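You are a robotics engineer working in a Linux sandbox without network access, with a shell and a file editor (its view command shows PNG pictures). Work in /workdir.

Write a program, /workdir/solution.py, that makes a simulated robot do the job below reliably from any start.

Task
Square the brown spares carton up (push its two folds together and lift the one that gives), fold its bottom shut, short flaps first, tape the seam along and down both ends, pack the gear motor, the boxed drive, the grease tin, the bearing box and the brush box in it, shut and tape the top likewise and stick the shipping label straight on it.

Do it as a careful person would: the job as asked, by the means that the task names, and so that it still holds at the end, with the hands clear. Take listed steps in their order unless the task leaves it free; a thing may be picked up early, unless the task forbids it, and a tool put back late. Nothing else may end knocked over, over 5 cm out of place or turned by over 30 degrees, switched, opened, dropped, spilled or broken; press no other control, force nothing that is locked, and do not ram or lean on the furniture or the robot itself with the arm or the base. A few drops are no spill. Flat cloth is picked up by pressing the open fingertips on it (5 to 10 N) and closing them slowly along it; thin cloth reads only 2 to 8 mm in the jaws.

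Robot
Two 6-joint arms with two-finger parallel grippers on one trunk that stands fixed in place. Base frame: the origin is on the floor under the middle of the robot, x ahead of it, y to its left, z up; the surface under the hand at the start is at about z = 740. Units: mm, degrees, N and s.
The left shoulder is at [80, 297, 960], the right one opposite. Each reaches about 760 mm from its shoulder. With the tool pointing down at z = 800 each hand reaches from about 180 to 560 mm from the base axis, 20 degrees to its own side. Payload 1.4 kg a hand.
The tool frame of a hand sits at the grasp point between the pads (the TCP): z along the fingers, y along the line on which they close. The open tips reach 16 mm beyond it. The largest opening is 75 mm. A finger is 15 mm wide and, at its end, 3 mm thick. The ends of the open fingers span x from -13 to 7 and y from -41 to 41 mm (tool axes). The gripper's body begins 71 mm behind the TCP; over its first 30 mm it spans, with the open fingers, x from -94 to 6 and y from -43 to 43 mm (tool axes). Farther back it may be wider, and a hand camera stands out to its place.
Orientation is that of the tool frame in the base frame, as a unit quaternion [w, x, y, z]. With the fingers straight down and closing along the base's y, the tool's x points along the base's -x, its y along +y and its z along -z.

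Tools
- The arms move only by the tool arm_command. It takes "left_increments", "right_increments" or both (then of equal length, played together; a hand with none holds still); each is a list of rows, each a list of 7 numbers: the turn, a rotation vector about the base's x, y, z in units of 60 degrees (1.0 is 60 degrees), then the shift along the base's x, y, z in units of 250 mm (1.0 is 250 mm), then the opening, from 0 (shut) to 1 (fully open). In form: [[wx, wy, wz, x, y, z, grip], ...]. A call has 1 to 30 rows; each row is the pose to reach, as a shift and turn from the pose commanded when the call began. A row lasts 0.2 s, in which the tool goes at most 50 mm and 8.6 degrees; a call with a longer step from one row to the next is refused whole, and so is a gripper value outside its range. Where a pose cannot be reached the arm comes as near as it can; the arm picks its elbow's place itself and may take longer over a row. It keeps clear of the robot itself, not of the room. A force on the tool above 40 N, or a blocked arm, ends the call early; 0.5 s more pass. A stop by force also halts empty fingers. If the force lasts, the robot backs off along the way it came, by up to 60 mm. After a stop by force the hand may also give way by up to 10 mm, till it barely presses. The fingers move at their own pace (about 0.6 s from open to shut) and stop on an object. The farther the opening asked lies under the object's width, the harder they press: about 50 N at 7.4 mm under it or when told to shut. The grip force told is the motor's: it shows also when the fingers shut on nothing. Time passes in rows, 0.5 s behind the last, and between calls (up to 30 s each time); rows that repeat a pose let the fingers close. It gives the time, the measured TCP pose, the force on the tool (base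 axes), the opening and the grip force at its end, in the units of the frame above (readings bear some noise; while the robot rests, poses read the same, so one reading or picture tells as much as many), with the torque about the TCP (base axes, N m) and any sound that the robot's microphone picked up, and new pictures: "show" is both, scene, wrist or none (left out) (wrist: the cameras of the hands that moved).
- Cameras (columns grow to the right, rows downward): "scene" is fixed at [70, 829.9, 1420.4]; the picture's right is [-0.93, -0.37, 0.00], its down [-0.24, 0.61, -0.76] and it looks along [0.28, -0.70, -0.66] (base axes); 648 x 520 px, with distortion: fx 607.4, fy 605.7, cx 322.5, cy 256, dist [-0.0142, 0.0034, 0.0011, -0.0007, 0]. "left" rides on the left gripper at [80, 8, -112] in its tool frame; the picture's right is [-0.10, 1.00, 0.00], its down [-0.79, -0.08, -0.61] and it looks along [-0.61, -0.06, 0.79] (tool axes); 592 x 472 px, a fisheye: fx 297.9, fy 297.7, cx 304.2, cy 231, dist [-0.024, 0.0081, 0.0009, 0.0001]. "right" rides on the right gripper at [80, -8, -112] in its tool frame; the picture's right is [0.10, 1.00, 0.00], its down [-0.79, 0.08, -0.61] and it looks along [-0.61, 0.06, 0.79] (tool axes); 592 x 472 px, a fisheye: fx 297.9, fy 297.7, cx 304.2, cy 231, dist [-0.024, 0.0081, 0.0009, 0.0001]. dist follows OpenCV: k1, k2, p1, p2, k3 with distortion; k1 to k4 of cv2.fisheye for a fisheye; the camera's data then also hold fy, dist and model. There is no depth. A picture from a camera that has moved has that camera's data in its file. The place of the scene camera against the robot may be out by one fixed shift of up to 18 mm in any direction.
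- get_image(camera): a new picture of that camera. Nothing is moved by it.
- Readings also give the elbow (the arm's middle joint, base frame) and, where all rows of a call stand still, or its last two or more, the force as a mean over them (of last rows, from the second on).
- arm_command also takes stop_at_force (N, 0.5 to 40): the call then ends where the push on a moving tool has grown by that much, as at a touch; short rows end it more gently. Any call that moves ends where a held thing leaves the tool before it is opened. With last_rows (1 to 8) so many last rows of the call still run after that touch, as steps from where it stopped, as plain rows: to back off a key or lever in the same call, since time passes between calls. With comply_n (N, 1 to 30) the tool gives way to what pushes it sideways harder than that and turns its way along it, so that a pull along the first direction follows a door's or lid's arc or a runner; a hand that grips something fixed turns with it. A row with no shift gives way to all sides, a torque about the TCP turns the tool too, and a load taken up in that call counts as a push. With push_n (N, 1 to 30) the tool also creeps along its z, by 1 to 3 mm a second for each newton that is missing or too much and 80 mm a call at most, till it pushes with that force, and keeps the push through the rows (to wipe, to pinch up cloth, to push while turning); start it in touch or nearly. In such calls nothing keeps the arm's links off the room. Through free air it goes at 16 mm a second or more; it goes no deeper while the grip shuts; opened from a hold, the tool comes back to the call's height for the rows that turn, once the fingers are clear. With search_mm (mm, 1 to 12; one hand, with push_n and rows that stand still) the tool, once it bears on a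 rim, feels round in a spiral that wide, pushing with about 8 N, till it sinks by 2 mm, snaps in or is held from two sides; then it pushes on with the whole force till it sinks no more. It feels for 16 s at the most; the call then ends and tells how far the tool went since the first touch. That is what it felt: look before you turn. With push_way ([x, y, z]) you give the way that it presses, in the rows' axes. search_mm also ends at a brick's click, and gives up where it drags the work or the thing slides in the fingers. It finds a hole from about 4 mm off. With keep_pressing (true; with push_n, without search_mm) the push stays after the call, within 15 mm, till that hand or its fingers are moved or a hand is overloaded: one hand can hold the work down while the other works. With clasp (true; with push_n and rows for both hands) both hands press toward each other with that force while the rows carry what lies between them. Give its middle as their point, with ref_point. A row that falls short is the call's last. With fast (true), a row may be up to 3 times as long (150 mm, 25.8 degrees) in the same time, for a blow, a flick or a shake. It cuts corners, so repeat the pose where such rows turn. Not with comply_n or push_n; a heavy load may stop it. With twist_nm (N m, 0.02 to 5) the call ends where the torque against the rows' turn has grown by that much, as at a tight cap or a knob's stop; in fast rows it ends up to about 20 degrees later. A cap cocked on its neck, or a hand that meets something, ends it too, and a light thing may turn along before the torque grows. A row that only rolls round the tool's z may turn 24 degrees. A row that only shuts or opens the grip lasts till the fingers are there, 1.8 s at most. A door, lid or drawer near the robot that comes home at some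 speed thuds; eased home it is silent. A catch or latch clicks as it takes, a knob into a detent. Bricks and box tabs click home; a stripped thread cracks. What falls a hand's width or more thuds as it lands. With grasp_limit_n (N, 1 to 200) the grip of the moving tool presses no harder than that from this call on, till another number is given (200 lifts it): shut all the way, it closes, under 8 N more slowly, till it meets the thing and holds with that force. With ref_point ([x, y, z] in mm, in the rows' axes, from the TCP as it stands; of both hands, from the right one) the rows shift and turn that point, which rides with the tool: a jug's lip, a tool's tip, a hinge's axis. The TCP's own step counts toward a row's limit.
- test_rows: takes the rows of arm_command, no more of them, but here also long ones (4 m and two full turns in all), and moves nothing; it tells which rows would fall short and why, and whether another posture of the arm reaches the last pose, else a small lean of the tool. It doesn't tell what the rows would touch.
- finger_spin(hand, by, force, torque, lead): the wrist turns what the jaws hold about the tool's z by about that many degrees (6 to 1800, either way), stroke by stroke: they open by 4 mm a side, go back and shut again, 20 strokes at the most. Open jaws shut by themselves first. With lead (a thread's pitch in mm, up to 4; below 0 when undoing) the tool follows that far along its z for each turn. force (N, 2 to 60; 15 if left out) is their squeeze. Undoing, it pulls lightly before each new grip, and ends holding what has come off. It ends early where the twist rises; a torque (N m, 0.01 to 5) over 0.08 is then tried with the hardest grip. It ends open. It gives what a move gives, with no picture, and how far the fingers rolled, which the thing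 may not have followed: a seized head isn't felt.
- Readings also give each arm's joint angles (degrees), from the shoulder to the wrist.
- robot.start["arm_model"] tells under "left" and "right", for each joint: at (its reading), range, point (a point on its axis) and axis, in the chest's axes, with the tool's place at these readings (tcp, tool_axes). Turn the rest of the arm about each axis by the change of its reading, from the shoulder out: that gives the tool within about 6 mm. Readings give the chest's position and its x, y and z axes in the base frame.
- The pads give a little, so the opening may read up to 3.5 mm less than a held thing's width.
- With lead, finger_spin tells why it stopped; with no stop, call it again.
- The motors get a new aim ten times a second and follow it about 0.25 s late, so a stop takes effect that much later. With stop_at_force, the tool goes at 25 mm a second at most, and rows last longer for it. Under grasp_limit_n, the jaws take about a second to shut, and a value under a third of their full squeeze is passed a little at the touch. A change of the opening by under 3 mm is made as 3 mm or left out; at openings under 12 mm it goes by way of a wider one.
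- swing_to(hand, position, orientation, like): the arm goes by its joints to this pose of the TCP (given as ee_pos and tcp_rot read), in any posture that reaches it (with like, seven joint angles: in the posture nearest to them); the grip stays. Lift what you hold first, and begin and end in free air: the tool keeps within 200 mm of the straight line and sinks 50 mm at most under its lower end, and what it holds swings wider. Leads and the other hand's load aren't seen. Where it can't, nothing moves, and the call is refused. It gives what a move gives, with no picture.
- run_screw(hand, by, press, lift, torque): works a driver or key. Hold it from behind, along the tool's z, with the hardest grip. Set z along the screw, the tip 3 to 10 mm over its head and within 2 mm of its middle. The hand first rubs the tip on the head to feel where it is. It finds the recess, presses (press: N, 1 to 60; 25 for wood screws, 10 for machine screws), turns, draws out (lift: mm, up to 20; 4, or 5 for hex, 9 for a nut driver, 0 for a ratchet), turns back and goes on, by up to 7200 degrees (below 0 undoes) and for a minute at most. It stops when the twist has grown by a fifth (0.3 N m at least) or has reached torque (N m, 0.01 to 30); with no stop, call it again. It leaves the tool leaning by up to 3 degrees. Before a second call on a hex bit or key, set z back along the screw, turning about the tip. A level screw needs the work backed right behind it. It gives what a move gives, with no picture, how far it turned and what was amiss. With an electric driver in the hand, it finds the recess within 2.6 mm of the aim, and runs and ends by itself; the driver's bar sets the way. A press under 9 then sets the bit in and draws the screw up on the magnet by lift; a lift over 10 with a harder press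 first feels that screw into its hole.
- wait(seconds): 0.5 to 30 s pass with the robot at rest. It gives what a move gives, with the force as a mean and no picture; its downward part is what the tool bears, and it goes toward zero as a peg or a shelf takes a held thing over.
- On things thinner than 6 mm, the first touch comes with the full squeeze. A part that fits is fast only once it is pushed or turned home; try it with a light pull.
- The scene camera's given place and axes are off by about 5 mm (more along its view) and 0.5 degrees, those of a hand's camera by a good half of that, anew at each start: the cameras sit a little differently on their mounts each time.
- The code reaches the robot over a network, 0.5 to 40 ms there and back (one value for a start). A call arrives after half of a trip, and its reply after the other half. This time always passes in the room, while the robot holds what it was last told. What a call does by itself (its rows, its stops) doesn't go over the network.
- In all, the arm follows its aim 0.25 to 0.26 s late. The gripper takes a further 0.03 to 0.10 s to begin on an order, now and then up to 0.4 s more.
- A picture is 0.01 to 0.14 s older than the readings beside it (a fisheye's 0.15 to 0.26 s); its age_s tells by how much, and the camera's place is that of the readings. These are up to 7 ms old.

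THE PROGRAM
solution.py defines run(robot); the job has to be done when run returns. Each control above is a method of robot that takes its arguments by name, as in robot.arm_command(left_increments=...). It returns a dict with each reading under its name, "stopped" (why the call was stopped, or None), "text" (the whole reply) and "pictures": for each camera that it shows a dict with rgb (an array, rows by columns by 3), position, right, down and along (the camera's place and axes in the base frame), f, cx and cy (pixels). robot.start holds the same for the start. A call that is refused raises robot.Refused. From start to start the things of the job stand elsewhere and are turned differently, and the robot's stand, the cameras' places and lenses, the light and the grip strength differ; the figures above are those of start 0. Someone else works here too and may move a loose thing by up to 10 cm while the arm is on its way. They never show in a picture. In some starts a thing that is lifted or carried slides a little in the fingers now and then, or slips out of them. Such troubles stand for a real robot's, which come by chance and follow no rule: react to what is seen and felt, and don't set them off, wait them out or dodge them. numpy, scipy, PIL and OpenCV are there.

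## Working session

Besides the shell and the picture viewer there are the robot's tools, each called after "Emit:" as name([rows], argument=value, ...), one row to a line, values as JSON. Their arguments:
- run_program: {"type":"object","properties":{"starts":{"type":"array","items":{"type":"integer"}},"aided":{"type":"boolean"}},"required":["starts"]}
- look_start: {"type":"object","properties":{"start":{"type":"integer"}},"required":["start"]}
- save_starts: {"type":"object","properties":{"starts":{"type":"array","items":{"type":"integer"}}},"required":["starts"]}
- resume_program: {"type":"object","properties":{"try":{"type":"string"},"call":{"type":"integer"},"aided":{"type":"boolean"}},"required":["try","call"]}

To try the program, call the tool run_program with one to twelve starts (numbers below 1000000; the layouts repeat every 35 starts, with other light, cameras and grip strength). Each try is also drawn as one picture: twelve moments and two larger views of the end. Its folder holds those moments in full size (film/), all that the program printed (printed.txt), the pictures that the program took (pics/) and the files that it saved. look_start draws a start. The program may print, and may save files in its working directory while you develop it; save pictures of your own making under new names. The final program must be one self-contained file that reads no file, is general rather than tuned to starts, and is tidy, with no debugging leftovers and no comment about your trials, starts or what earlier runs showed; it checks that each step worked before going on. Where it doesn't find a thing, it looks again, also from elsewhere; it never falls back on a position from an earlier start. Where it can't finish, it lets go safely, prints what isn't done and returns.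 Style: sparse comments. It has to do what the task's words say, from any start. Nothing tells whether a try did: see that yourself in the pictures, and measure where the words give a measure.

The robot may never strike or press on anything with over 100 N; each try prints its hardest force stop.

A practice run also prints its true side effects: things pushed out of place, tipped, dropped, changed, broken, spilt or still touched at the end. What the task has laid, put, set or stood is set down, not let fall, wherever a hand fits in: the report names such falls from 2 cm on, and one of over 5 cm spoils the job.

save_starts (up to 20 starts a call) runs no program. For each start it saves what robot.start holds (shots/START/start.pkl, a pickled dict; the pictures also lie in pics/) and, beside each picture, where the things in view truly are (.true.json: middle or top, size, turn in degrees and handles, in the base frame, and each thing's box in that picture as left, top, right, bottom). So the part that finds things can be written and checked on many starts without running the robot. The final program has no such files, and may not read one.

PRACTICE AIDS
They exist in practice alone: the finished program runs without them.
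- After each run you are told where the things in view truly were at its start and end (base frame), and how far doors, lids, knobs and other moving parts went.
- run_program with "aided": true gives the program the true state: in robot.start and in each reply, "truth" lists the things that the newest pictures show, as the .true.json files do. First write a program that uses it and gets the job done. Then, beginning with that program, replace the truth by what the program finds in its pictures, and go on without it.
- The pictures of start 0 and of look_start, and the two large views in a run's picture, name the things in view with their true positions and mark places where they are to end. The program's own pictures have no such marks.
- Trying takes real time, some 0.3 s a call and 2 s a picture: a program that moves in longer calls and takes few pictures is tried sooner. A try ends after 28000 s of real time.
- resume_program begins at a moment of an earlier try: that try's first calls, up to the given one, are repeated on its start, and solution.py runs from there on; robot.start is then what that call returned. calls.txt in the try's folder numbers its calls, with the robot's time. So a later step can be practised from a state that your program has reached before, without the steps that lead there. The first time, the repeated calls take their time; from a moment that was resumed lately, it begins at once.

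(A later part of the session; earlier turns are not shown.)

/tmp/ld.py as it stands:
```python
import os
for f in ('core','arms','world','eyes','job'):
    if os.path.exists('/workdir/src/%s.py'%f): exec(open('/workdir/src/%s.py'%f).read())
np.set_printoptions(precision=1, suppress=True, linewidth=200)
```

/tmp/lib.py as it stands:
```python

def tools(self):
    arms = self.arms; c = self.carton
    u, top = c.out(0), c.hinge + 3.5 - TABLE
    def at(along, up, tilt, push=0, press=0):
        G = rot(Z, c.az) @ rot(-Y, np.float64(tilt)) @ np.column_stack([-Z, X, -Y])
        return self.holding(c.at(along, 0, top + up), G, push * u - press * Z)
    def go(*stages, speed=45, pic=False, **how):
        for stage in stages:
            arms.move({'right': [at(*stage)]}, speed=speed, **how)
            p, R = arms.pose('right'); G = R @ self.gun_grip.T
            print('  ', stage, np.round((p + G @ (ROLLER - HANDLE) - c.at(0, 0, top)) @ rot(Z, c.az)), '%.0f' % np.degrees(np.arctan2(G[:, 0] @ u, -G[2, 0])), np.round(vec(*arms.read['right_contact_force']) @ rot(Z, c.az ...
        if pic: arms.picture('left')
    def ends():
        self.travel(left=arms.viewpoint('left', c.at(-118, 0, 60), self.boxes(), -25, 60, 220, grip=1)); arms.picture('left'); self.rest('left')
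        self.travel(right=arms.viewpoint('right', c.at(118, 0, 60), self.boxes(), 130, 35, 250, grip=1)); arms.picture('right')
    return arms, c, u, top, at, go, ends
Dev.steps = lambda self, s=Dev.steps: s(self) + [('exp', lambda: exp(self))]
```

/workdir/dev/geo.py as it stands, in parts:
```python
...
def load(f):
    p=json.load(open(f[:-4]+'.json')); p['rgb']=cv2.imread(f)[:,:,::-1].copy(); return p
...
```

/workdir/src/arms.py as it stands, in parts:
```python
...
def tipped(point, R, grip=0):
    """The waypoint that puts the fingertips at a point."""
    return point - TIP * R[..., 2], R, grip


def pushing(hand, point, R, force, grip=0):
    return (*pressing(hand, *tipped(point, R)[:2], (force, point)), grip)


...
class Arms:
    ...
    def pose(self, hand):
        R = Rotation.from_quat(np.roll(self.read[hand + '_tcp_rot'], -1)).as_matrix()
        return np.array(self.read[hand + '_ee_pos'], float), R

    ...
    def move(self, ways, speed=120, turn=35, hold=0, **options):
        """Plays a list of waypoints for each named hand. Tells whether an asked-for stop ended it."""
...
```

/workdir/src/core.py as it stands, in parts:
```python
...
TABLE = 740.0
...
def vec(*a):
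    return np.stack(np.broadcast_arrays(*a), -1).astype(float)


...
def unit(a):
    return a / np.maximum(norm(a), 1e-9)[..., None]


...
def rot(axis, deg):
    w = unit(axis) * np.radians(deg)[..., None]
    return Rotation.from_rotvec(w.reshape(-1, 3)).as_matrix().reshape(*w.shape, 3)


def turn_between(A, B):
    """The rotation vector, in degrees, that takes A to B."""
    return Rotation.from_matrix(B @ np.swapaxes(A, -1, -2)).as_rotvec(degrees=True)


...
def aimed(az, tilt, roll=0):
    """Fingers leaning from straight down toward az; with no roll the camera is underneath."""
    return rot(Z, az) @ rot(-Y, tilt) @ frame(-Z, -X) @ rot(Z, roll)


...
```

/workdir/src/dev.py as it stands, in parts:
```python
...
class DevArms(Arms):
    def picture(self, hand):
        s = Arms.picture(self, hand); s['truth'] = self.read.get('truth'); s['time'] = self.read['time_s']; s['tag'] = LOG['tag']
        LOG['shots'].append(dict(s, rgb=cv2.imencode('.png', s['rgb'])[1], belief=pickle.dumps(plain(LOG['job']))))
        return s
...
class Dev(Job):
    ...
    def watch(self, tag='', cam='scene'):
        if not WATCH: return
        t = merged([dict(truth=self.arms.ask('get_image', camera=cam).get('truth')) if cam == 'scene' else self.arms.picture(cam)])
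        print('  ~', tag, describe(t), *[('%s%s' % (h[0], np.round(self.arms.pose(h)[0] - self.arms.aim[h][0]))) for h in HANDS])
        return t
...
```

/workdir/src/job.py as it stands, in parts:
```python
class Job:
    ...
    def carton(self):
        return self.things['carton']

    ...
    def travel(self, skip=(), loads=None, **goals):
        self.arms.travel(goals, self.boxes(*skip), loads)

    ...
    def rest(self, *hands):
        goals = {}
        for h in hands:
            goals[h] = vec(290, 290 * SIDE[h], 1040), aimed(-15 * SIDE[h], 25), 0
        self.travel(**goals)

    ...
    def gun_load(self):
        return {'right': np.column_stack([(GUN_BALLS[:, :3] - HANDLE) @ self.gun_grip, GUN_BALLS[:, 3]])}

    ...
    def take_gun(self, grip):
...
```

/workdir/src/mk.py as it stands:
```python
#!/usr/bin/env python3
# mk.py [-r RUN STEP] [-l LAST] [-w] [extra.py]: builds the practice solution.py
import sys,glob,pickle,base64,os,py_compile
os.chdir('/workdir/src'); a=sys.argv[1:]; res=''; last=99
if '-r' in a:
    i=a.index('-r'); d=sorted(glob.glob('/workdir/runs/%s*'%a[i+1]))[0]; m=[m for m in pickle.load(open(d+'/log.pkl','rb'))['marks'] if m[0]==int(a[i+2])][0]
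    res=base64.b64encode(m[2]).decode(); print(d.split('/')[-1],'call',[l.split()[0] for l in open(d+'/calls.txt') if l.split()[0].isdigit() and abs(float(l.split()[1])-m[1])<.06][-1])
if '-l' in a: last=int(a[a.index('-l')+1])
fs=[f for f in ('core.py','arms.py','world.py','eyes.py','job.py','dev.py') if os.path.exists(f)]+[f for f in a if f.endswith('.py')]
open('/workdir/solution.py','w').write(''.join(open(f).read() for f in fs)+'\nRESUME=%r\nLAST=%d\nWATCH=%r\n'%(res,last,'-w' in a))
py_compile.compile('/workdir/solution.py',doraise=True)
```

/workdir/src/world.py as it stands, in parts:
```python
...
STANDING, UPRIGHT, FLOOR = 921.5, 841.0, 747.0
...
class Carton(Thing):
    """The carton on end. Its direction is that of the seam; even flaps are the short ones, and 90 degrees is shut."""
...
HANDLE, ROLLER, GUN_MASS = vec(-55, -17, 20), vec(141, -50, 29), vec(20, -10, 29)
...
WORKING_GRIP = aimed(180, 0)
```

View /tmp/m.png

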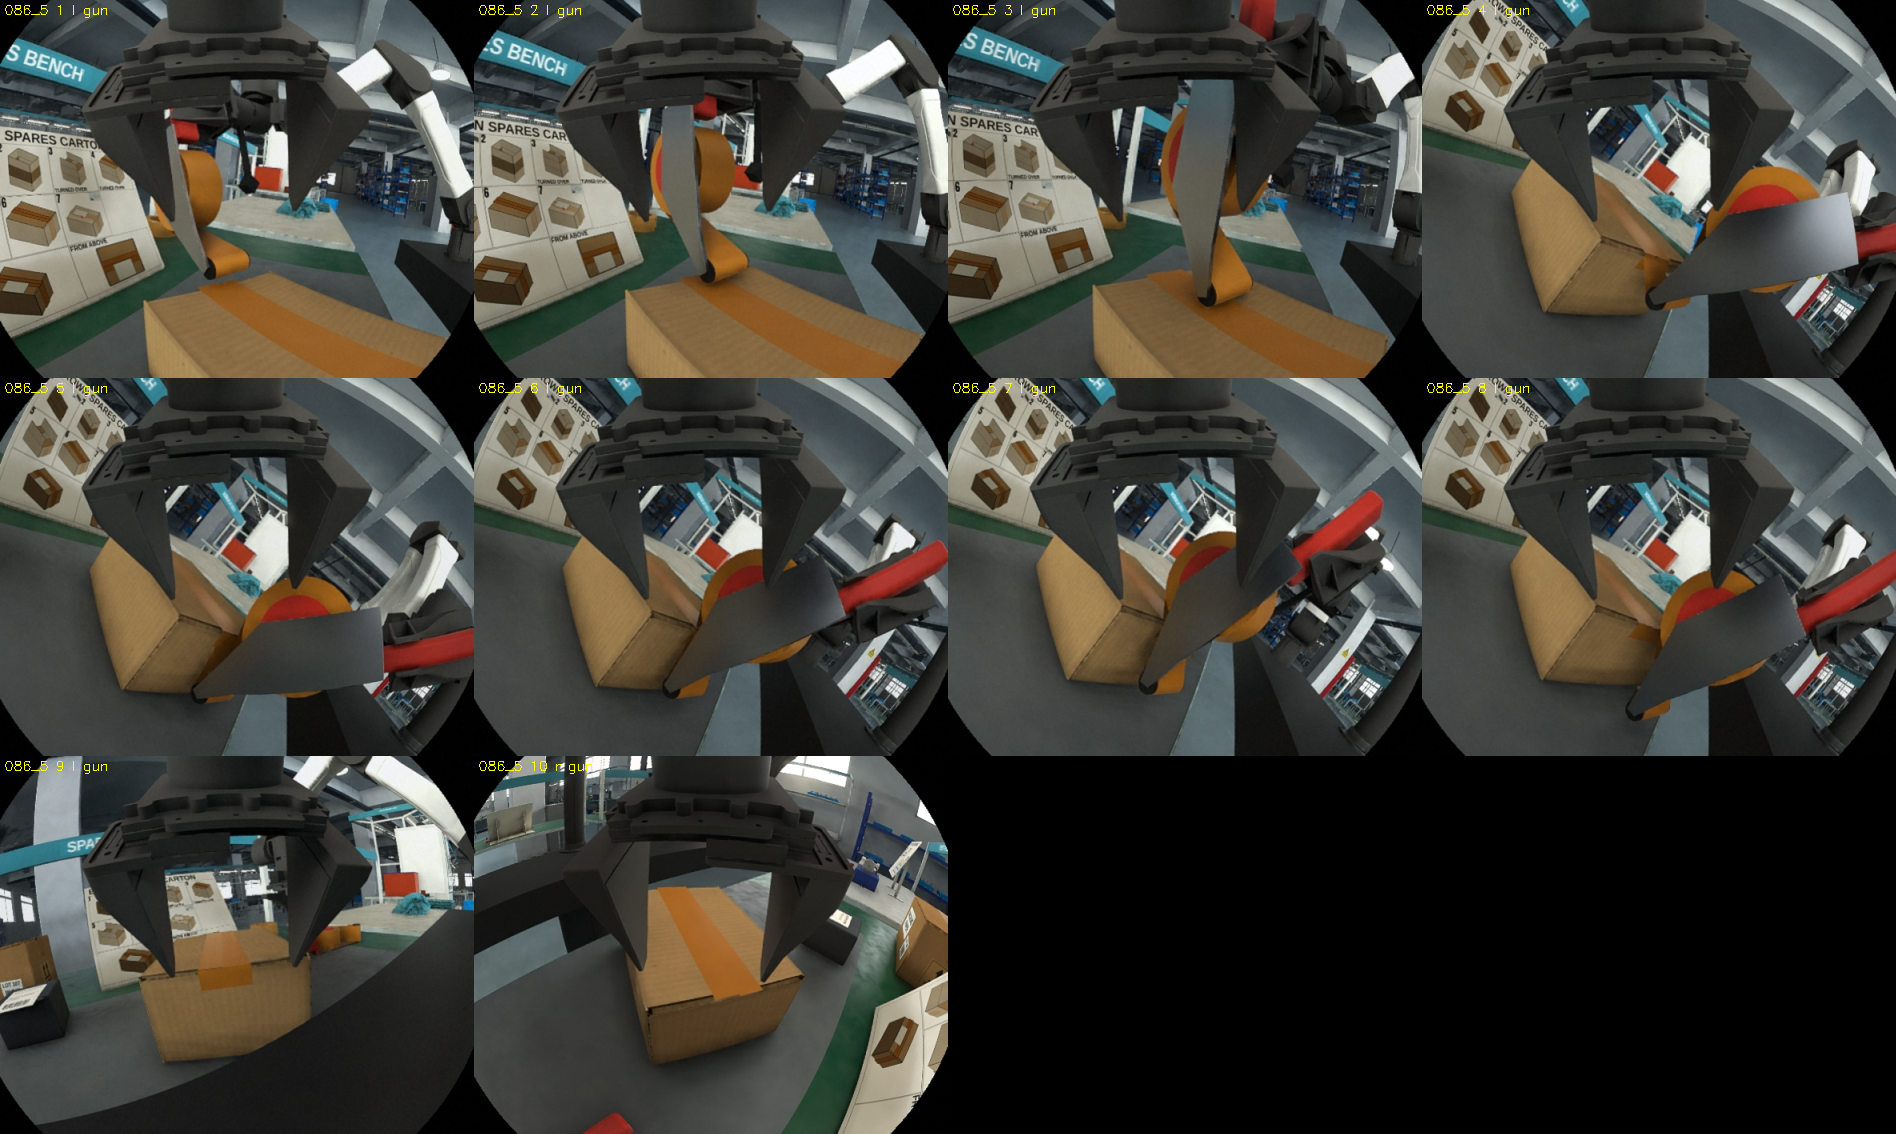

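```bash
cd /workdir; for r in 014 015 016 017; do echo == $r; tail -n 32 runs/${r}*/solution.py | cut -c1-220; cut -c1-150 runs/${r}*/printed.txt | tail -n 14; done
```

```text
== 014
def gunR(lead, lam):
    t = np.radians(lam)
    x = -np.cos(t) * Z - np.sin(t) * lead; y = np.sin(t) * Z - np.cos(t) * lead
    return np.column_stack([x, y, np.cross(x, y)])
def hdir(a):
    return vec(np.cos(np.radians(a)), np.sin(np.radians(a)), 0)
def run(robot):
    b = Bot(robot)
    beta = 38
    gp, gR = vec(-55, -17, -10), down(0, beta)
    def gun(c, G, f=(0,0,0), w=3.8):
        p, R = c + G @ (gp - ROLLER), G @ gR
        return (*pressing('right', p, R, (vec(*f), c), (w * Z, c + G @ (vec(20,-10,0) - ROLLER))), 0)
    def roller():
        p, R = b.pose('right'); G = R @ gR.T
        return np.round(p - G @ (gp - ROLLER), 1)
    G0 = rot(Z, 10); c0 = vec(409,-296,769) + G0 @ ROLLER
    p, R, _ = gun(c0, G0, w=0)
    b.move(right=[(p + 110*Z, R, .8)]); b.move(right=[(p, R, .8)], speed=80, hold=1); b.tell('', ['right']); b.snap('right')
    b.move(right=[(p, R, 0)], hold=4); b.tell('', ['right']); b.snap('right')
    b.move(right=[gun(c0 + 5*Z, G0), gun(c0 + 150*Z, G0)], speed=80, hold=1); b.tell('', ['right']); b.snap('right'); b.snap('scene'); print(b.truth().get('red tape gun'))
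    lead = -hdir(20); G = gunR(lead, 45); c = vec(470, -20, 765)
    Rm = Rot.from_rotvec(.5 * rotvec(G @ G0.T)).as_matrix() @ G0
    b.move(right=[gun(vec(540,-200,900), Rm), gun(c + 50*Z, G)], hold=1); b.tell('', ['right']); print(roller()); b.snap('right')
    L = look(b, 'left', vec(380, 185, 830), vec(430, -30, 825), Z)
    b.move(left=[(vec(330,260,950), down(-40,20), 1), L]); b.snap('left'); print(b.truth().get('red tape gun'))
    b.move(right=[gun(c, G), gun(c, G, (0,0,-5))], speed=30, hold=1); b.tell('', ['right']); print(roller()); b.snap('left'); b.snap('right')
    for s in (25, 60, 110):
        b.move(right=[gun(c + s * lead, G, 1.5*lead - 5*Z)], speed=30, hold=1); b.tell('', ['right']); print(roller()); b.snap('left'); carton(b, cam=None)
    b.snap('right')
    b.move(right=[gun(c + 120 * lead + 40*Z, G)], speed=30, hold=1); b.tell('', ['right']); print(roller()); b.snap('left'); carton(b, cam=None)
    b.save()
[13]  t=20.2 r p=[360.9 -50.  929.9] dp=[ 7.5  2.3 13.2] dr=[ 1.3 -5.4  0.9] F=[-0.1 -0.3  2.7] T=[0.04, -0.39, -0.09] open=21.8 ff=52 q=[15, 16, 133,
[475.2 -20.9 769.6]
[16]  t=22.1 r p=[334.  -57.5 930.2] dp=[12.3  4.  17.1] dr=[ 2.3 -8.8  1.6] F=[1.3 1.4 2.9] T=[0.11, -0.55, -0.03] open=21.8 ff=52 q=[15, 12, 139, -1
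[446.7 -24.5 769.5]
   CARTON   bbf=0 btf=0 bw=178 fbf=0 ftf=0 lbf=0 ltf=0 lw=2
[18]  t=24.1 r p=[300.2 -68.6 930.6] dp=[11.3  4.8 16.6] dr=[ 2.6 -8.1  1.9] F=[1.1 0.6 2.2] T=[0.12, -0.52, -0.02] open=21.8 ff=52 q=[15, 6, 147, -12
[411.  -34.4 768.9]
   CARTON   bbf=0 btf=0 bw=178 fbf=0 ftf=0 lbf=0 ltf=0 lw=2
[20]  t=26.6 r p=[252.3 -84.5 930.6] dp=[10.2  5.9 15.5] dr=[ 2.6 -7.7  2. ] F=[1.7 0.  3.2] T=[0.19, -0.55, 0.0] open=21.8 ff=52 q=[14, -5, 157, -10,
[362.  -50.  768.2]
   CARTON   bbf=0 btf=0 bw=178 fbf=0 ftf=0 lbf=0 ltf=0 lw=2
[23]  t=29.7 r p=[245.7 -91.6 962.4] dp=[ -2.6  -3.7 -21.4] dr=[-3.7  5.4 -2.3] F=[-0.4  0.3 -3.4] T=[-0.07, 0.25, -0.02] open=21.8 ff=52 q=[13, -16, 
[354.6 -64.2 798.1]
   CARTON   bbf=0 btf=0 bw=178 fbf=0 ftf=0 lbf=0 ltf=0 lw=2
== 015
    return np.round(p - G @ (gp - ROLLER), 1)
def slerp(A, B, f):
    return Rot.from_rotvec(f * rotvec(B @ A.T)).as_matrix() @ A
G0 = rot(Z, 10); c0 = vec(409,-296,769) + G0 @ ROLLER
def takegun(b):
    p, R, _ = gun(c0, G0, w=0)
    b.move(right=[(p + 110*Z, R, .8)]); b.move(right=[(p, R, .8)], speed=80, hold=1)
    b.move(right=[(p, R, 0)], hold=4)
    b.move(right=[gun(c0 + 5*Z, G0), gun(c0 + 150*Z, G0)], speed=80)
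def run(robot):
    b = Bot(robot)
    takegun(b)
    lead = -hdir(20); G = gunR(lead, 45); c = vec(470, -20, 767)
    b.move(right=[gun(vec(540,-200,900), slerp(G0, G, .5)), gun(c + 50*Z, G)])
    L = look(b, 'left', vec(400, 200, 830), vec(430, -30, 845), Z)
    b.move(left=[(vec(330,260,950), down(-40,20), 1), L])
    def trial(c, lead, lam, f):
        G = gunR(lead, lam)
        b.move(right=[gun(c + 20*Z, G)]); b.move(right=[gun(c, G), gun(c, G, (0,0,-f))], speed=40, hold=8)
        b.move(right=[gun(c + 30 * lead, G, 1.5*lead - f*Z)], speed=20, hold=1); b.tell('lam %d' % lam, ['right']); print(roller(b))
        b.move(right=[gun(c + 35 * lead + 15*Z, G)], speed=40); b.snap('left')
    trial(c, lead, 45, 15)
    trial(c + 40*lead, lead, 20, 12)
    lead2 = hdir(40); c2 = vec(440, -100, 766)
    G2 = gunR(lead2, -30); G = gunR(lead, 45)
    b.move(left=[(vec(330,260,950), down(-40,20), 1), look(b, 'left', vec(300, 230, 860), vec(440, -100, 880), Z)])
    b.move(right=[gun(c + 80*Z, G), gun(vec(540,-200,900), slerp(G0, G, .5)), gun(vec(560,-220,900), G0), gun(vec(520,-180,880), slerp(G0, G2, .5)), gun(c2 + 50*Z, G2)])
    trial(c2, lead2, -15, 10)
    trial(c2, lead2, -30, 10)
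    trial(c2, lead2, -40, 10)
    b.snap('scene')
    b.save()
look left [418.  63. 834.] [ 20.  27. 119.  -0.  42. -42.]
[9] lam 45 t=24.9 r p=[329.5 -60.2 922.7] dp=[42.8 20.  59.5] dr=[ 10.6 -24.4   6.1] F=[ 2.   0.7 10.8] T=[0.32, -1.6, -0.03] open=22.6 ff=52 q=[15, 1
[437.2 -35.1 757.2]
[14] lam 20 t=36.9 r p=[367.2 -46.8 962.9] dp=[19.9 13.8 43.8] dr=[ 9.  -9.6  2.1] F=[0.9 0.  9.8] T=[-0.13, -0.57, 0.0] open=21.8 ff=52 q=[16, 19, 11
[403.5 -45.7 767.2]
look left [354. 103. 863.] [ 20.   4. 144. -13.  53. -26.]
[22] lam -15 t=59.7 r p=[ 407.7 -138.5  946.8] dp=[12.4  4.  29.1] dr=[ 2.9 -9.6 -2.2] F=[-0.1 -0.7  5.5] T=[0.54, -0.47, -0.03] open=21.8 ff=52 q=[49
[468.9 -72.  769.5]
[27] lam -30 t=70.0 r p=[ 368.  -178.8  925.6] dp=[10.3 -2.6 37.2] dr=[  1.3 -11.6  -3.9] F=[-3.5 -3.3  8.7] T=[0.7, -0.42, 0.11] open=21.8 ff=52 q=[5
[ 459.6 -100.6  767.2]
[32] lam -40 t=80.3 r p=[ 349.5 -189.9  895. ] dp=[11.5  4.7 31.7] dr=[  5.7 -12.1  -4.7] F=[-2.4 -1.6  6.9] T=[0.74, -0.78, 0.12] open=22.2 ff=52 q=[
[457.3 -89.6 761.1]
== 016
gp, gR = vec(-55, -17, -10), down(0, beta)
def gun(c, G, f=(0,0,0), w=3.8):
    p, R = c + G @ (gp - ROLLER), G @ gR
    return (*pressing('right', p, R, (vec(*f), c), (w * Z, c + G @ (vec(20,-10,0) - ROLLER))), 0)
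def roller(b):
    p, R = b.pose('right'); G = R @ gR.T
    return np.round(p - G @ (gp - ROLLER), 1)
def slerp(A, B, f):
    return Rot.from_rotvec(f * rotvec(B @ A.T)).as_matrix() @ A
G0 = rot(Z, 10); c0 = vec(409,-296,769) + G0 @ ROLLER
def takegun(b):
    p, R, _ = gun(c0, G0, w=0)
    b.move(right=[(p + 110*Z, R, .8)]); b.move(right=[(p, R, .8)], speed=80, hold=1)
    b.move(right=[(p, R, 0)], hold=4)
    b.move(right=[gun(c0 + 5*Z, G0), gun(c0 + 150*Z, G0)], speed=80)
def run(robot):
    b = Bot(robot)
    takegun(b)
    lead = -hdir(30); G = gunR(lead, 45); c = vec(405, 125, 763)
    b.move(left=[(vec(330,420,950), down(-40,20), 1)])
    b.move(right=[gun(vec(540,-200,900), slerp(G0, G, .5)), gun(c + 50*Z, G)])
    L = look(b, 'left', vec(330, 340, 860), vec(390, 115, 870), Z)
    b.move(left=[L])
    def trial(c, lead, lam, f, n=30):
        G = gunR(lead, lam)
        b.move(right=[gun(c + 20*Z, G)]); b.move(right=[gun(c, G), gun(c, G, (0,0,-f))], speed=40, hold=8)
        b.move(right=[gun(c + n * lead, G, 1.5*lead - f*Z)], speed=20, hold=1); b.tell('lam %d' % lam, ['right']); print(roller(b)); b.snap('left')
        b.move(right=[gun(c + (n + 5) * lead + 15*Z, G)], speed=40); b.snap('left')
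    trial(c, lead, 45, 8, 40)
    trial(vec(500,0,765), -hdir(35), 45, 8, 30)
    b.snap('scene')
    b.save()
look left [365. 207. 861.] [ -3.   9. 133.  22.  37. -64.]
[10] lam 45 t=25.7 r p=[264.6  57.8 927.9] dp=[19.7 18.1 41.3] dr=[  9.3 -13.2   2.6] F=[0.5 1.2 4.2] T=[0.3, -0.91, 0.05] open=21.8 ff=52 q=[39, 16, 
[370.2 110.  767.5]
[16] lam 45 t=37.1 r p=[375.3 -74.1 925.4] dp=[16.8  8.7 25.7] dr=[  6.9 -10.2   2.1] F=[0.6 1.8 4. ] T=[0.35, -0.78, 0.06] open=21.8 ff=52 q=[11, 30,
[474.4 -18.8 762. ]
== 017

ROLLER = vec(141, -50, 0)
def gunR(lead, lam):
    t = np.radians(lam)
    x = -np.cos(t) * Z - np.sin(t) * lead; y = np.sin(t) * Z - np.cos(t) * lead
    return np.column_stack([x, y, np.cross(x, y)])
def hdir(a):
    return vec(np.cos(np.radians(a)), np.sin(np.radians(a)), 0)
beta = 38
gp, gR = vec(-55, -17, -10), down(0, beta)
def gun(c, G, f=(0,0,0), w=3.8):
    p, R = c + G @ (gp - ROLLER), G @ gR
    return (*pressing('right', p, R, (vec(*f), c), (w * Z, c + G @ (vec(20,-10,0) - ROLLER))), 0)
def roller(b):
    p, R = b.pose('right'); G = R @ gR.T
    return np.round(p - G @ (gp - ROLLER), 1)
def slerp(A, B, f):
    return Rot.from_rotvec(f * rotvec(B @ A.T)).as_matrix() @ A
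G0 = rot(Z, 10); c0 = vec(409,-296,769) + G0 @ ROLLER
def takegun(b):
    p, R, _ = gun(c0, G0, w=0)
    b.move(right=[(p + 110*Z, R, .8)]); b.move(right=[(p, R, .8)], speed=80, hold=1)
    b.move(right=[(p, R, 0)], hold=4)
    b.move(right=[gun(c0 + 5*Z, G0), gun(c0 + 150*Z, G0)], speed=80)
def run(robot):
    b = Bot(robot)
    R = down(-35, 35); T = vec(549.4, -303.4, 768); n = hdir(64)
    b.move(right=[tip(T + 35*n + 120*Z, R), tip(T + 35*n, R)], hold=1); b.snap('right')
    b.move(right=[tip(T + 8*n, R), ptip('right', T + 5*n, R, -2.5*n)], speed=20, hold=5); b.tell('', ['right']); b.snap('right')
    b.move(right=[tip(T + 25*n, R)], speed=20, hold=1); b.tell('', ['right']); b.snap('right')
    b.move(right=[tip(T + 70*n + 20*Z, R)], speed=20, hold=1); b.tell('', ['right']); b.snap('right')
    b.save()
[3]  t=7.9 r p=[ 539.2 -302.2  778.3] dp=[5.6 6.  1.2] dr=[ 0.9 -1.1  0.5] F=[0.5 0.2 0.4] T=[0.0, -0.02, 0.02] open=0.0 ff=40 q=[5, 43, 97, 13, 113, 
[5]  t=10.6 r p=[ 552.1 -277.8  783.1] dp=[-0.7 -2.1  2. ] dr=[-0.2  0.  -0.1] F=[-1.1 -0.2 -0.1] T=[-0.02, 0.01, 0.03] open=0.0 ff=40 q=[7, 44, 94, 1
[7]  t=14.0 r p=[ 572.5 -235.8  803.6] dp=[-0.1 -0.6  2.5] dr=[ 0.3 -0.2  0.1] F=[-1.4 -0.4 -0.3] T=[0.02, 0.04, 0.01] open=0.0 ff=40 q=[12, 47, 82, 2
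```

```bash
cd /workdir/src; cat > /tmp/x.py <<'E'

def exp(self):
    arms, c, u, top, at, go, ends = tools(self)
    self.rest('left')
    place = self.take_gun(WORKING_GRIP)
    R, pin = aimed(c.az, 12), c.at(-80, 0, top)
    self.travel(left=tipped(pin + 30 * Z, R, 1), right=at(150, 45, -10), loads=self.gun_load())
    arms.move({'left': [tipped(pin, R, 1), pushing('left', pin, R, -24 * Z, 1)]}, speed=40)
    for tilt, z in ((-20, -15), (-58, -45), (-72, -40)):
        arms.move({'right': [at(155, 0, tilt), at(155, z, tilt)]}, speed=80)
        go((134, z, tilt, -6), speed=30, hold=3)
        go((134, -8, tilt, -6), speed=30)
        arms.move({'right': [at(140, 0, tilt), at(140, 22, tilt)]}, speed=60)
        arms.picture('left')
    self.watch('end')
E
./mk.py -w -r 080 24 /tmp/lib.py /tmp/x.py
```

```text
080_start5 call 369
```

Emit:
resume_program(try="080_start5", call=370, aided=true)

```text
start 5: the program ran to its end; ended at 764 s after 25 calls; force stops 0; side effects: so carton back top is still touched; so carton front top is still touched; so gun is still touched; picture: runs/087_start5/film.png
truly, at the start (base frame, mm): brown spares carton middle [385.0, 80.0, 742.0], turned -90.0 degrees; gear motor middle [311.0, -405.0, 760.0], turned -94.0 degrees; brown spares carton inside top [340.0, 80.0, 823.0], turned -90.0 degrees; boxed drive middle [587.0, 87.0, 756.0], turned -173.0 degrees; grease tin middle [374.0, -472.0, 760.0], turned 178.0 degrees; bearing box middle [252.0, 440.0, 754.0], turned -60.0 degrees; brush box middle [502.0, 400.0, 751.0], turned -91.0 degrees; shipping label middle [505.0, 295.0, 815.0], turned -90.0 degrees; label feeder middle [531.0, 295.0, 777.0], turned -90.0 degrees; brown spares carton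 left wall middle [385.0, 115.0, 748.0], turned to 2.0 degrees (shut 90.0, open 0.0); red tape gun middle [409.0, -296.0, 769.0], turned 10.0 degrees; brown spares carton left bottom flap middle [298.0, 115.0, 748.0], turned to 0.0 degrees (shut 90.0, open 0.0); brown spares carton left top flap middle [472.0, 115.0, 748.0], turned to 0.0 degrees (shut 90.0, open 0.0); brown spares carton front bottom flap middle [294.0, 80.0, 742.0], turned to 0.0 degrees (shut 90.0, open 0.0); brown spares carton front top flap middle [476.0, 80.0, 742.0], turned to 0.0 degrees (shut 90.0, open 0.0); brown spares carton right bottom flap middle [298.0, -115.0, 745.0], turned to -0.0 degrees (shut 90.0, open 0.0)
truly, at the end (base frame, mm): brown spares carton middle [426.0, 52.0, 792.0], turned -29.0 degrees; shipping label middle [505.0, 295.0, 815.0], turned -90.0 degrees; brown spares carton left top flap middle [319.0, 18.0, 839.0], turned to 90.0 degrees (shut 90.0, open 0.0); brown spares carton left wall middle [283.0, 38.0, 792.0], turned to 90.6 degrees (shut 90.0, open 0.0); red tape gun middle [637.0, -162.0, 854.0], turned 148.0 degrees; brown spares carton back top flap middle [364.0, -54.0, 843.0], turned to 90.3 degrees (shut 90.0, open 0.0); brown spares carton front top flap middle [406.0, 17.0, 843.0], turned to 90.3 degrees (shut 90.0, open 0.0); brown spares carton back wall middle [344.0, -90.0, 792.0], turned to 89.4 degrees (shut 90.0, open 0.0); brown spares carton right top flap middle [452.0, -56.0, 839.0], turned to 90.0 degrees (shut 90.0, open 0.0); leaflet middle [797.0, -50.0, 873.0], turned -86.0 degrees; brown spares carton right wall middle [487.0, -76.0, 792.0], turned to 90.6 degrees (shut 90.0, open 0.0); label feeder middle [531.0, 295.0, 777.0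], turned -90.0 degrees; parcel tape roll middle [860.0, -480.0, 764.0], turned -70.0 degrees
truly, parts that move: brown spares carton left wall turns from 90 (shut) to 0 (open) degrees: 2 at the start, 2 to 90.6 on the way, 90.6 at the end; brown spares carton left bottom flap turns from 90 (shut) to 0 (open) degrees: 0 at the start, 0 to 0 on the way, 0 at the end; brown spares carton left top flap turns from 90 (shut) to 0 (open) degrees: 0 at the start, 0 to 90 on the way, 90 at the end; brown spares carton front bottom flap turns from 90 (shut) to 0 (open) degrees: 0 at the start, 0 to 0 on the way, 0 at the end; brown spares carton front top flap turns from 90 (shut) to 0 (open) degrees: 0 at the start, 0 to 90.3 on the way, 90.3 at the end; brown spares carton right bottom flap turns from 90 (shut) to 0 (open) degrees: -0 at the start, -0 to -0 on the way, -0 at the end; brown spares carton back top flap turns from 90 (shut) to 0 (open) degrees: 90.3 at the start, 90.3 to 90.3 on the way, 90.3 at the end; brown spares carton back wall turns from 90 (shut) to 0 (open) degrees: 89.4 at the start, 89.4 to 89.4 on the way, 89.4 at the end
[24] exp t=720
  gun [ 515. -376.] -89.0 guess [ 517. -379.] -89
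   (134, -15, -20, -6) [132.  -2. -16.] -21 [ 8. -1. -4.]
   (134, -8, -20, -6) [131.  -2. -14.] -21 [ 6. -0. -6.]
   (134, -45, -58, -6) [128.  -4. -46.] -59 [ 7.  1. -4.]
   (134, -8, -58, -6) [127.  -3. -12.] -60 [ 5.  0. -6.]
   (134, -40, -72, -6) [125.  -4. -23.] -74 [ 6.  1. -1.]
   (134, -8, -72, -6) [125.  -5. -12.] -74 [ 9.  2. -7.]
  ~ end c[385. -19. 792.] az-29 tip180 lean-0 w[90.6] bt=90 ft=90 lt=90 rt=90 l[ 27. -34.  50.] r[ -3.   2. -29.]
```

```bash
cd /workdir; python3 - <<'E'
import cv2,numpy as np,glob
a=[cv2.imread(f)[::-1,::-1][85:160,220:350] for f in sorted(glob.glob('runs/087*/pics/*left.png'))]
cv2.imwrite('/tmp/m.png',np.hstack([cv2.resize(x,(520,300),interpolation=cv2.INTER_CUBIC) for x in a]))
E
```

```text
(no output)
```

View /tmp/m.png

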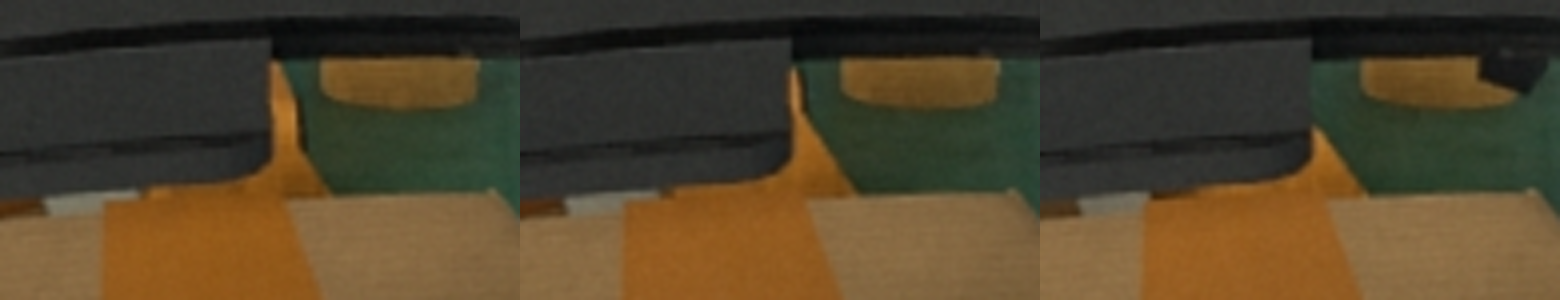

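```bash
cd /workdir; cat > /tmp/g.py <<'E'
import sys; sys.path.insert(0,'/workdir/dev')
exec(open('/tmp/ld.py').read())
import pickle,glob
c=Carton((385,-19),-29,UPRIGHT); top=c.at(0,0,104.5); A=rot(Z,-29)
hl=(vec(364,-255,769)-vec(453,-222,769))@rot(Z,10); print(hl)
for r in sys.argv[1:]:
    L=pickle.load(open(glob.glob('/workdir/runs/%s*'%r)[0]+'/log.pkl','rb'))['shots']
    for k,s in enumerate(L):
        g=[t for t in s['truth'] if 'gun' in t['name']]
        if not g or s['poses']['right'][2]>30 or s['poses']['right'][2]<15: continue
        g=g[0]; p,R,o=s['poses']['right']; G=R@WORKING_GRIP.T
        rd=p+G@(ROLLER-HANDLE); d=unit(vec(*g['handles'][0])-vec(*g['centre'])); e=unit(G@hl)
        T=rot(np.cross(e,d),np.degrees(np.arccos(e@d)))@G; tr=vec(*g['centre'])+T@vec(141,-50,0)
        print(r,k,'read',(rd-top)@A,'true',(tr-top)@A,'tcp err',(vec(*g['centre'])+T@(HANDLE-29*Z)-p)@A,'rot',turn_between(G,T)@A,'tilt',g['tilt'],round(o,1))
E
python3 /tmp/g.py 080 083 084 085 086 087
```

```text
[-93.4 -17.    0. ]
080 5 read [142.7  -2.6 -48.3] true [131.4 -13.4 -55.6] tcp err [-0.1 -4.3 -7.8] rot [-1.9  3.2 -0.8] tilt 87 21.8
080 6 read [142.7  -2.6 -48.3] true [131.4 -13.4 -55.6] tcp err [-0.1 -4.3 -7.8] rot [-1.9  3.2 -0.8] tilt 87 21.8
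080 7 read [34.4  6.4 20.5] true [31.2 -8.  12.8] tcp err [ 3.  -5.6 -7.9] rot [-2.5  1.7 -1. ] tilt 89 21.8
080 8 read [-84.5   3.8  21.7] true [-75.6  -5.8  13.5] tcp err [  6.3  -3.7 -11.1] rot [-0.9 -1.2 -1.6] tilt 89 21.8
083 1 read [130.8  -0.5 -46.4] true [130.7 -13.9 -50.7] tcp err [ 4.6 -6.1 -4.7] rot [-2.1  1.3 -0.8] tilt 87 21.9
083 2 read [103.4  -2.1  18.8] true [ 97.1 -16.   12.8] tcp err [ 2.5 -4.8 -6.2] rot [-2.5  2.5 -1.1] tilt 86 21.8
083 3 read [102.7  -1.9  20.7] true [ 95.3 -13.6  12.6] tcp err [ 1.3 -4.3 -7.7] rot [-2.   2.4 -1.1] tilt 87 21.8
083 4 read [ 86.1 -28.7 -18.6] true [ 81.4 -42.4 -24.2] tcp err [ 4.  -6.2 -6.6] rot [-2.2  2.3 -1.2] tilt 82 21.8
084 1 read [131.8  -1.8  -3.2] true [130.4 -16.4   1.1] tcp err [ 5.5 -6.8 -3.8] rot [-2.2  3.   1.1] tilt 87 21.8
084 2 read [137.   -1.3  20.5] true [131.2 -17.9  23.4] tcp err [ 3.3 -6.5 -4.7] rot [-3.   3.3  0.8] tilt 87 21.8
085 1 read [138.7  -3.3  15. ] true [129.8 -16.9   9.1] tcp err [ 2. -5. -7.] rot [-2.5  3.1 -0.9] tilt 86 21.8
085 2 read [139.8  -2.4  16.7] true [134.2 -18.2  16. ] tcp err [ 3.2 -4.7 -6.1] rot [-3.4  2.9  0.3] tilt 86 21.8
085 3 read [139.8  -1.4  16.9] true [138.9 -17.4  19.1] tcp err [ 4.2 -4.8 -5.3] rot [-3.   2.5  1.7] tilt 88 21.8
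086 1 read [132.6  -2.7  15.6] true [127.3 -17.   17. ] tcp err [ 3.2 -5.2 -4.7] rot [-2.8  2.9  0.5] tilt 87 21.8
086 2 read [104.3  -1.8  19.1] true [ 97.3 -16.2  16.7] tcp err [ 2.2 -5.1 -5.9] rot [-2.9  2.7 -0.2] tilt 87 21.8
086 3 read [52.  -0.7 17.9] true [ 48.5 -14.2  12.8] tcp err [ 3.9 -5.2 -5.6] rot [-2.4  2.1 -0.9] tilt 88 21.8
086 4 read [-159.4    2.8  -16.2] true [-154.    -7.   -26.7] tcp err [  4.1  -3.2 -12. ] rot [-1.1 -0.6 -1.7] tilt 87 21.8
086 5 read [-142.1    1.3  -62.6] true [-136.9   -9.1  -71.7] tcp err [  3.1  -4.4 -11.2] rot [-1.  -0.9 -1.5] tilt 86 21.8
086 6 read [-134.3   11.4  -53.5] true [-134.    -0.1  -63.6] tcp err [  1.   -3.6 -10.1] rot [-1.8  0.2 -1.6] tilt 88 21.8
086 7 read [-134.4   17.2  -44.8] true [-135.4    3.9  -55.1] tcp err [  0.7  -4.1 -10.1] rot [-2.5  0.5 -1.4] tilt 90 21.8
086 8 read [-167.5   -1.   -63. ] true [-162.6  -13.2  -73.7] tcp err [  4.7  -4.3 -11.4] rot [-1.9 -0.2 -1.5] tilt 86 21.8
087 1 read [139.   -2.4  14.3] true [134.4  -3.6  14. ] tcp err [ 3.5 -5.9 -5.1] rot [ 1.4  2.7 -0.3] tilt 91 21.8
087 2 read [137.9   0.9  16.5] true [140.   -0.9  20.2] tcp err [ 5.5 -6.7 -4.9] rot [ 1.   2.7 -1.1] tilt 91 21.8
087 3 read [138.2   0.4  15.8] true [140.8   3.1  22.2] tcp err [ 4.  -4.1 -4.3] rot [ 1.   3.1 -1.8] tilt 90 21.8
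```

```bash
cd /workdir/src; sed -i 's/def at(along, up, tilt, push=0, press=0):/def at(along, up, tilt, push=0, press=0, v=None):/; s/c.at(along, 0, top + up), G/c.at(along, V[0] if v is None else v, top + up), G/' /tmp/lib.py; echo 'V = [0]' >> /tmp/lib.py; cat > /tmp/x.py <<'E'

def exp(self):
    arms, c, u, top, at, go, ends = tools(self)
    self.rest('left'); V[0] = 14
    place = self.take_gun(WORKING_GRIP)
    R, pin = aimed(c.az, 12), c.at(-80, 0, top)
    self.travel(left=tipped(pin + 30 * Z, R, 1), right=at(150, 45, -10), loads=self.gun_load())
    arms.move({'left': [tipped(pin, R, 1), pushing('left', pin, R, -24 * Z, 1)]}, speed=40)
    for tilt, z in ((10, -50), (-20, -50), (-20, -35), (-20, -25), (-20, -15), (-20, -5)):
        arms.move({'right': [at(155, 0, tilt), at(155, z, tilt)]}, speed=80)
        go((134, z, tilt, -6), speed=30, hold=3)
        arms.move({'right': [at(148, z, tilt), at(148, 0, tilt), at(140, 22, tilt)]}, speed=60)
        arms.picture('left')
E
./mk.py -w -r 080 24 /tmp/lib.py /tmp/x.py; cat > /tmp/z.py <<'E'
import cv2,numpy as np,glob,sys
a=[cv2.imread(f)[::-1,::-1][85:160,220:350] for f in sorted(glob.glob('/workdir/runs/%s*/pics/*left.png'%sys.argv[1]))]
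cv2.imwrite('/tmp/m.png',np.hstack([cv2.resize(x,(260,150),interpolation=cv2.INTER_CUBIC) for x in a]))
E
```

```text
080_start5 call 369
```

Emit:
resume_program(try="080_start5", call=370, aided=true)

```text
start 5: the program ran to its end; ended at 786 s after 33 calls; force stops 0; side effects: so carton back top is still touched; so carton front top is still touched; so gun is still touched; picture: runs/088_start5/film.png
truly, at the start (base frame, mm): brown spares carton middle [385.0, 80.0, 742.0], turned -90.0 degrees; gear motor middle [311.0, -405.0, 760.0], turned -94.0 degrees; brown spares carton inside top [340.0, 80.0, 823.0], turned -90.0 degrees; boxed drive middle [587.0, 87.0, 756.0], turned -173.0 degrees; grease tin middle [374.0, -472.0, 760.0], turned 178.0 degrees; bearing box middle [252.0, 440.0, 754.0], turned -60.0 degrees; brush box middle [502.0, 400.0, 751.0], turned -91.0 degrees; shipping label middle [505.0, 295.0, 815.0], turned -90.0 degrees; label feeder middle [531.0, 295.0, 777.0], turned -90.0 degrees; brown spares carton left wall middle [385.0, 115.0, 748.0], turned to 2.0 degrees (shut 90.0, open 0.0); red tape gun middle [409.0, -296.0, 769.0], turned 10.0 degrees; brown spares carton left bottom flap middle [298.0, 115.0, 748.0], turned to 0.0 degrees (shut 90.0, open 0.0); brown spares carton left top flap middle [472.0, 115.0, 748.0], turned to 0.0 degrees (shut 90.0, open 0.0); brown spares carton front bottom flap middle [294.0, 80.0, 742.0], turned to 0.0 degrees (shut 90.0, open 0.0); brown spares carton front top flap middle [476.0, 80.0, 742.0], turned to 0.0 degrees (shut 90.0, open 0.0); brown spares carton right bottom flap middle [298.0, -115.0, 745.0], turned to -0.0 degrees (shut 90.0, open 0.0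)
truly, at the end (base frame, mm): brown spares carton middle [426.0, 52.0, 792.0], turned -29.0 degrees; shipping label middle [505.0, 295.0, 815.0], turned -90.0 degrees; brown spares carton left top flap middle [319.0, 18.0, 839.0], turned to 90.0 degrees (shut 90.0, open 0.0); brown spares carton left wall middle [283.0, 38.0, 792.0], turned to 90.6 degrees (shut 90.0, open 0.0); red tape gun middle [595.0, -128.0, 969.0], turned 146.0 degrees; brown spares carton back top flap middle [364.0, -54.0, 843.0], turned to 90.3 degrees (shut 90.0, open 0.0); brown spares carton front top flap middle [406.0, 17.0, 843.0], turned to 90.3 degrees (shut 90.0, open 0.0); brown spares carton back wall middle [344.0, -90.0, 792.0], turned to 89.4 degrees (shut 90.0, open 0.0); brown spares carton right top flap middle [452.0, -56.0, 839.0], turned to 90.0 degrees (shut 90.0, open 0.0); brown spares carton right wall middle [487.0, -76.0, 792.0], turned to 90.6 degrees (shut 90.0, open 0.0); leaflet middle [779.0, -50.0, 873.0], turned -90.0 degrees; label feeder middle [531.0, 295.0, 777.0], turned -90.0 degrees
truly, parts that move: brown spares carton left wall turns from 90 (shut) to 0 (open) degrees: 2 at the start, 2 to 90.6 on the way, 90.6 at the end; brown spares carton left bottom flap turns from 90 (shut) to 0 (open) degrees: 0 at the start, 0 to 0 on the way, 0 at the end; brown spares carton left top flap turns from 90 (shut) to 0 (open) degrees: 0 at the start, 0 to 90 on the way, 90 at the end; brown spares carton front bottom flap turns from 90 (shut) to 0 (open) degrees: 0 at the start, 0 to 0 on the way, 0 at the end; brown spares carton front top flap turns from 90 (shut) to 0 (open) degrees: 0 at the start, 0 to 90.3 on the way, 90.3 at the end; brown spares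 carton right bottom flap turns from 90 (shut) to 0 (open) degrees: -0 at the start, -0 to -0 on the way, -0 at the end; brown spares carton back top flap turns from 90 (shut) to 0 (open) degrees: 90.3 at the start, 90.3 to 90.3 on the way, 90.3 at the end; brown spares carton back wall turns from 90 (shut) to 0 (open) degrees: 89.4 at the start, 89.4 to 89.4 on the way, 89.4 at the end
[24] exp t=720
  gun [ 515. -376.] -89.0 guess [ 517. -379.] -89
   (134, -50, 10, -6) [132.  11. -56.] 8 [ 8. -0. -4.]
   (134, -50, -20, -6) [132.  12. -52.] -21 [ 8.  0. -5.]
   (134, -35, -20, -6) [132.  12. -37.] -21 [ 6. -1. -4.]
   (134, -25, -20, -6) [132.  12. -27.] -21 [ 7. -1. -5.]
   (134, -15, -20, -6) [132.  12. -18.] -21 [ 7. -0. -4.]
   (134, -5, -20, -6) [132.  11.  -7.] -21 [ 7. -0. -3.]
```

```bash
cd /workdir; python3 /tmp/z.py 088; python3 /tmp/g.py 088
```

```text
[-93.4 -17.    0. ]
088 1 read [138.5  10.5  14.8] true [130.6  11.6   6.9] tcp err [ 1.6 -6.5 -7.9] rot [2.2 2.8 0.7] tilt 92 21.8
088 2 read [138.8  10.7  16.2] true [132.7  11.7  15.1] tcp err [ 3.  -7.3 -6.6] rot [ 2.5  3.1 -0.5] tilt 92 21.8
088 3 read [139.7  11.4  17.6] true [134.8  11.4  16.9] tcp err [ 3.3 -6.7 -5.5] rot [ 2.1  2.8 -0.4] tilt 92 21.8
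088 4 read [140.6  12.9  16. ] true [135.2  12.9  14.9] tcp err [ 2.7 -6.4 -5.9] rot [ 1.9  2.7 -0.4] tilt 92 21.8
088 5 read [139.1  11.   15.5] true [133.2  10.3  14.5] tcp err [ 2.7 -6.7 -6.1] rot [ 1.8  2.9 -0.3] tilt 92 21.8
088 6 read [140.   12.2  16.3] true [133.9  11.2  15.8] tcp err [ 3.1 -7.2 -6. ] rot [ 1.9  3.1 -0.4] tilt 92 21.8
```

View /tmp/m.png

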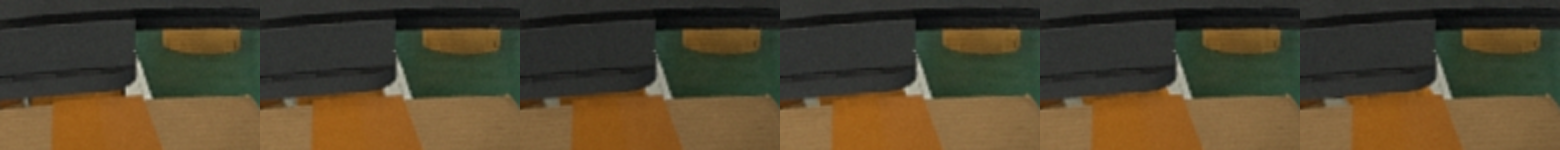

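```bash
cd /workdir; python3 - <<'E'
import cv2,numpy as np,glob,sys
f=sorted(glob.glob('/workdir/runs/088*/pics/*left.png'))
a=[cv2.resize(cv2.imread(x)[::-1,::-1][115:145,225:310],(510,180),interpolation=cv2.INTER_CUBIC) for x in f]
s=[cv2.resize(cv2.imread(x)[110:260,330:480],(510,510),interpolation=cv2.INTER_CUBIC) for x in sorted(glob.glob('/workdir/runs/088*/film/*'))[-1:]]
cv2.imwrite('/tmp/m.png',np.vstack([np.hstack(a[:3]),np.hstack(a[3:])]))
E
```

```text
(no output)
```

View /tmp/m.png

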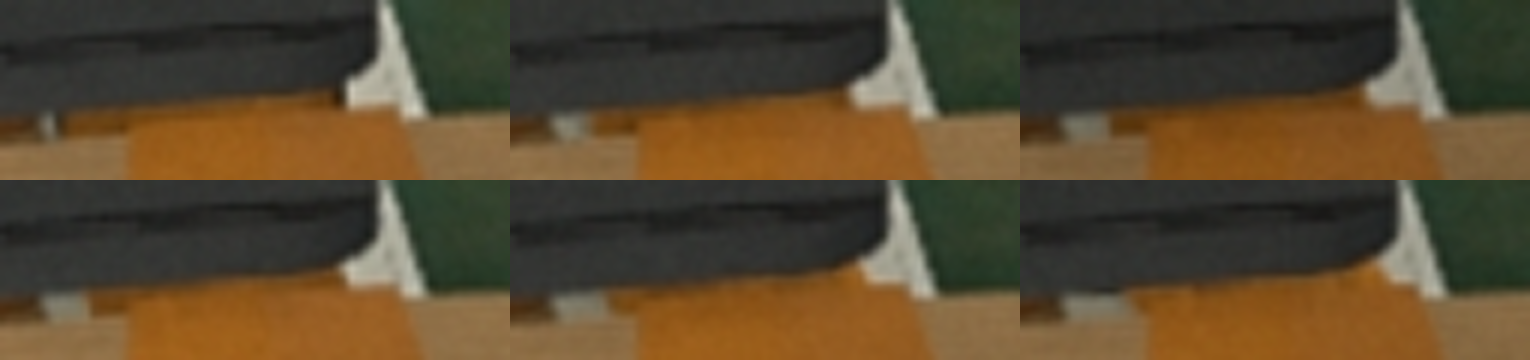

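```bash
cd /workdir/src; cat >> /tmp/lib.py <<'E'
def roller_error(self, cam='left'):
    s = self.arms.picture(cam); g = [t for t in s['truth'] if 'gun' in t['name']][0]
    p, R = self.arms.pose('right'); G = R @ self.gun_grip.T
    d = unit(vec(*g['handles'][0]) - vec(*g['centre'])); e = unit(G @ vec(-93.4, -17, 0))
    T = rot(np.cross(e, d), np.degrees(np.arccos(e @ d))) @ G; A = rot(Z, self.carton.az)
    tr = vec(*g['centre']) + T @ vec(141, -50, 0); err = (tr - p - G @ (ROLLER - HANDLE)) @ A
    print('   true', (tr - self.carton.at(0, 0, self.carton.hinge + 3.5 - TABLE)) @ A, 'err', err, 'rot', turn_between(G, T) @ A)
    return err
E
cat > /tmp/x.py <<'E'

def exp(self):
    arms, c, u, top, at, go, ends = tools(self)
    self.rest('left')
    place = self.take_gun(WORKING_GRIP)
    R, pin = aimed(c.az, 12), c.at(-80, 0, top)
    self.travel(left=tipped(pin + 30 * Z, R, 1), right=at(150, 45, -10), loads=self.gun_load())
    arms.move({'left': [tipped(pin, R, 1), pushing('left', pin, R, -24 * Z, 1)]}, speed=40)
    V[0] = 2 - roller_error(self)[1]
    for tilt, z, f in ((10, -45, 3), (10, -45, 7), (-5, -45, 3), (-20, -45, 3), (-20, -45, 7)):
        arms.move({'right': [at(155, 0, tilt), at(155, z, tilt)]}, speed=80)
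        go((134, z, tilt, -f), speed=30, hold=3)
        arms.move({'right': [at(148, z, tilt), at(148, 0, tilt), at(142, 28, tilt, v=V[0] - 18)]}, speed=60)
        roller_error(self)
E
./mk.py -w -r 080 24 /tmp/lib.py /tmp/x.py
```

```text
080_start5 call 369
```

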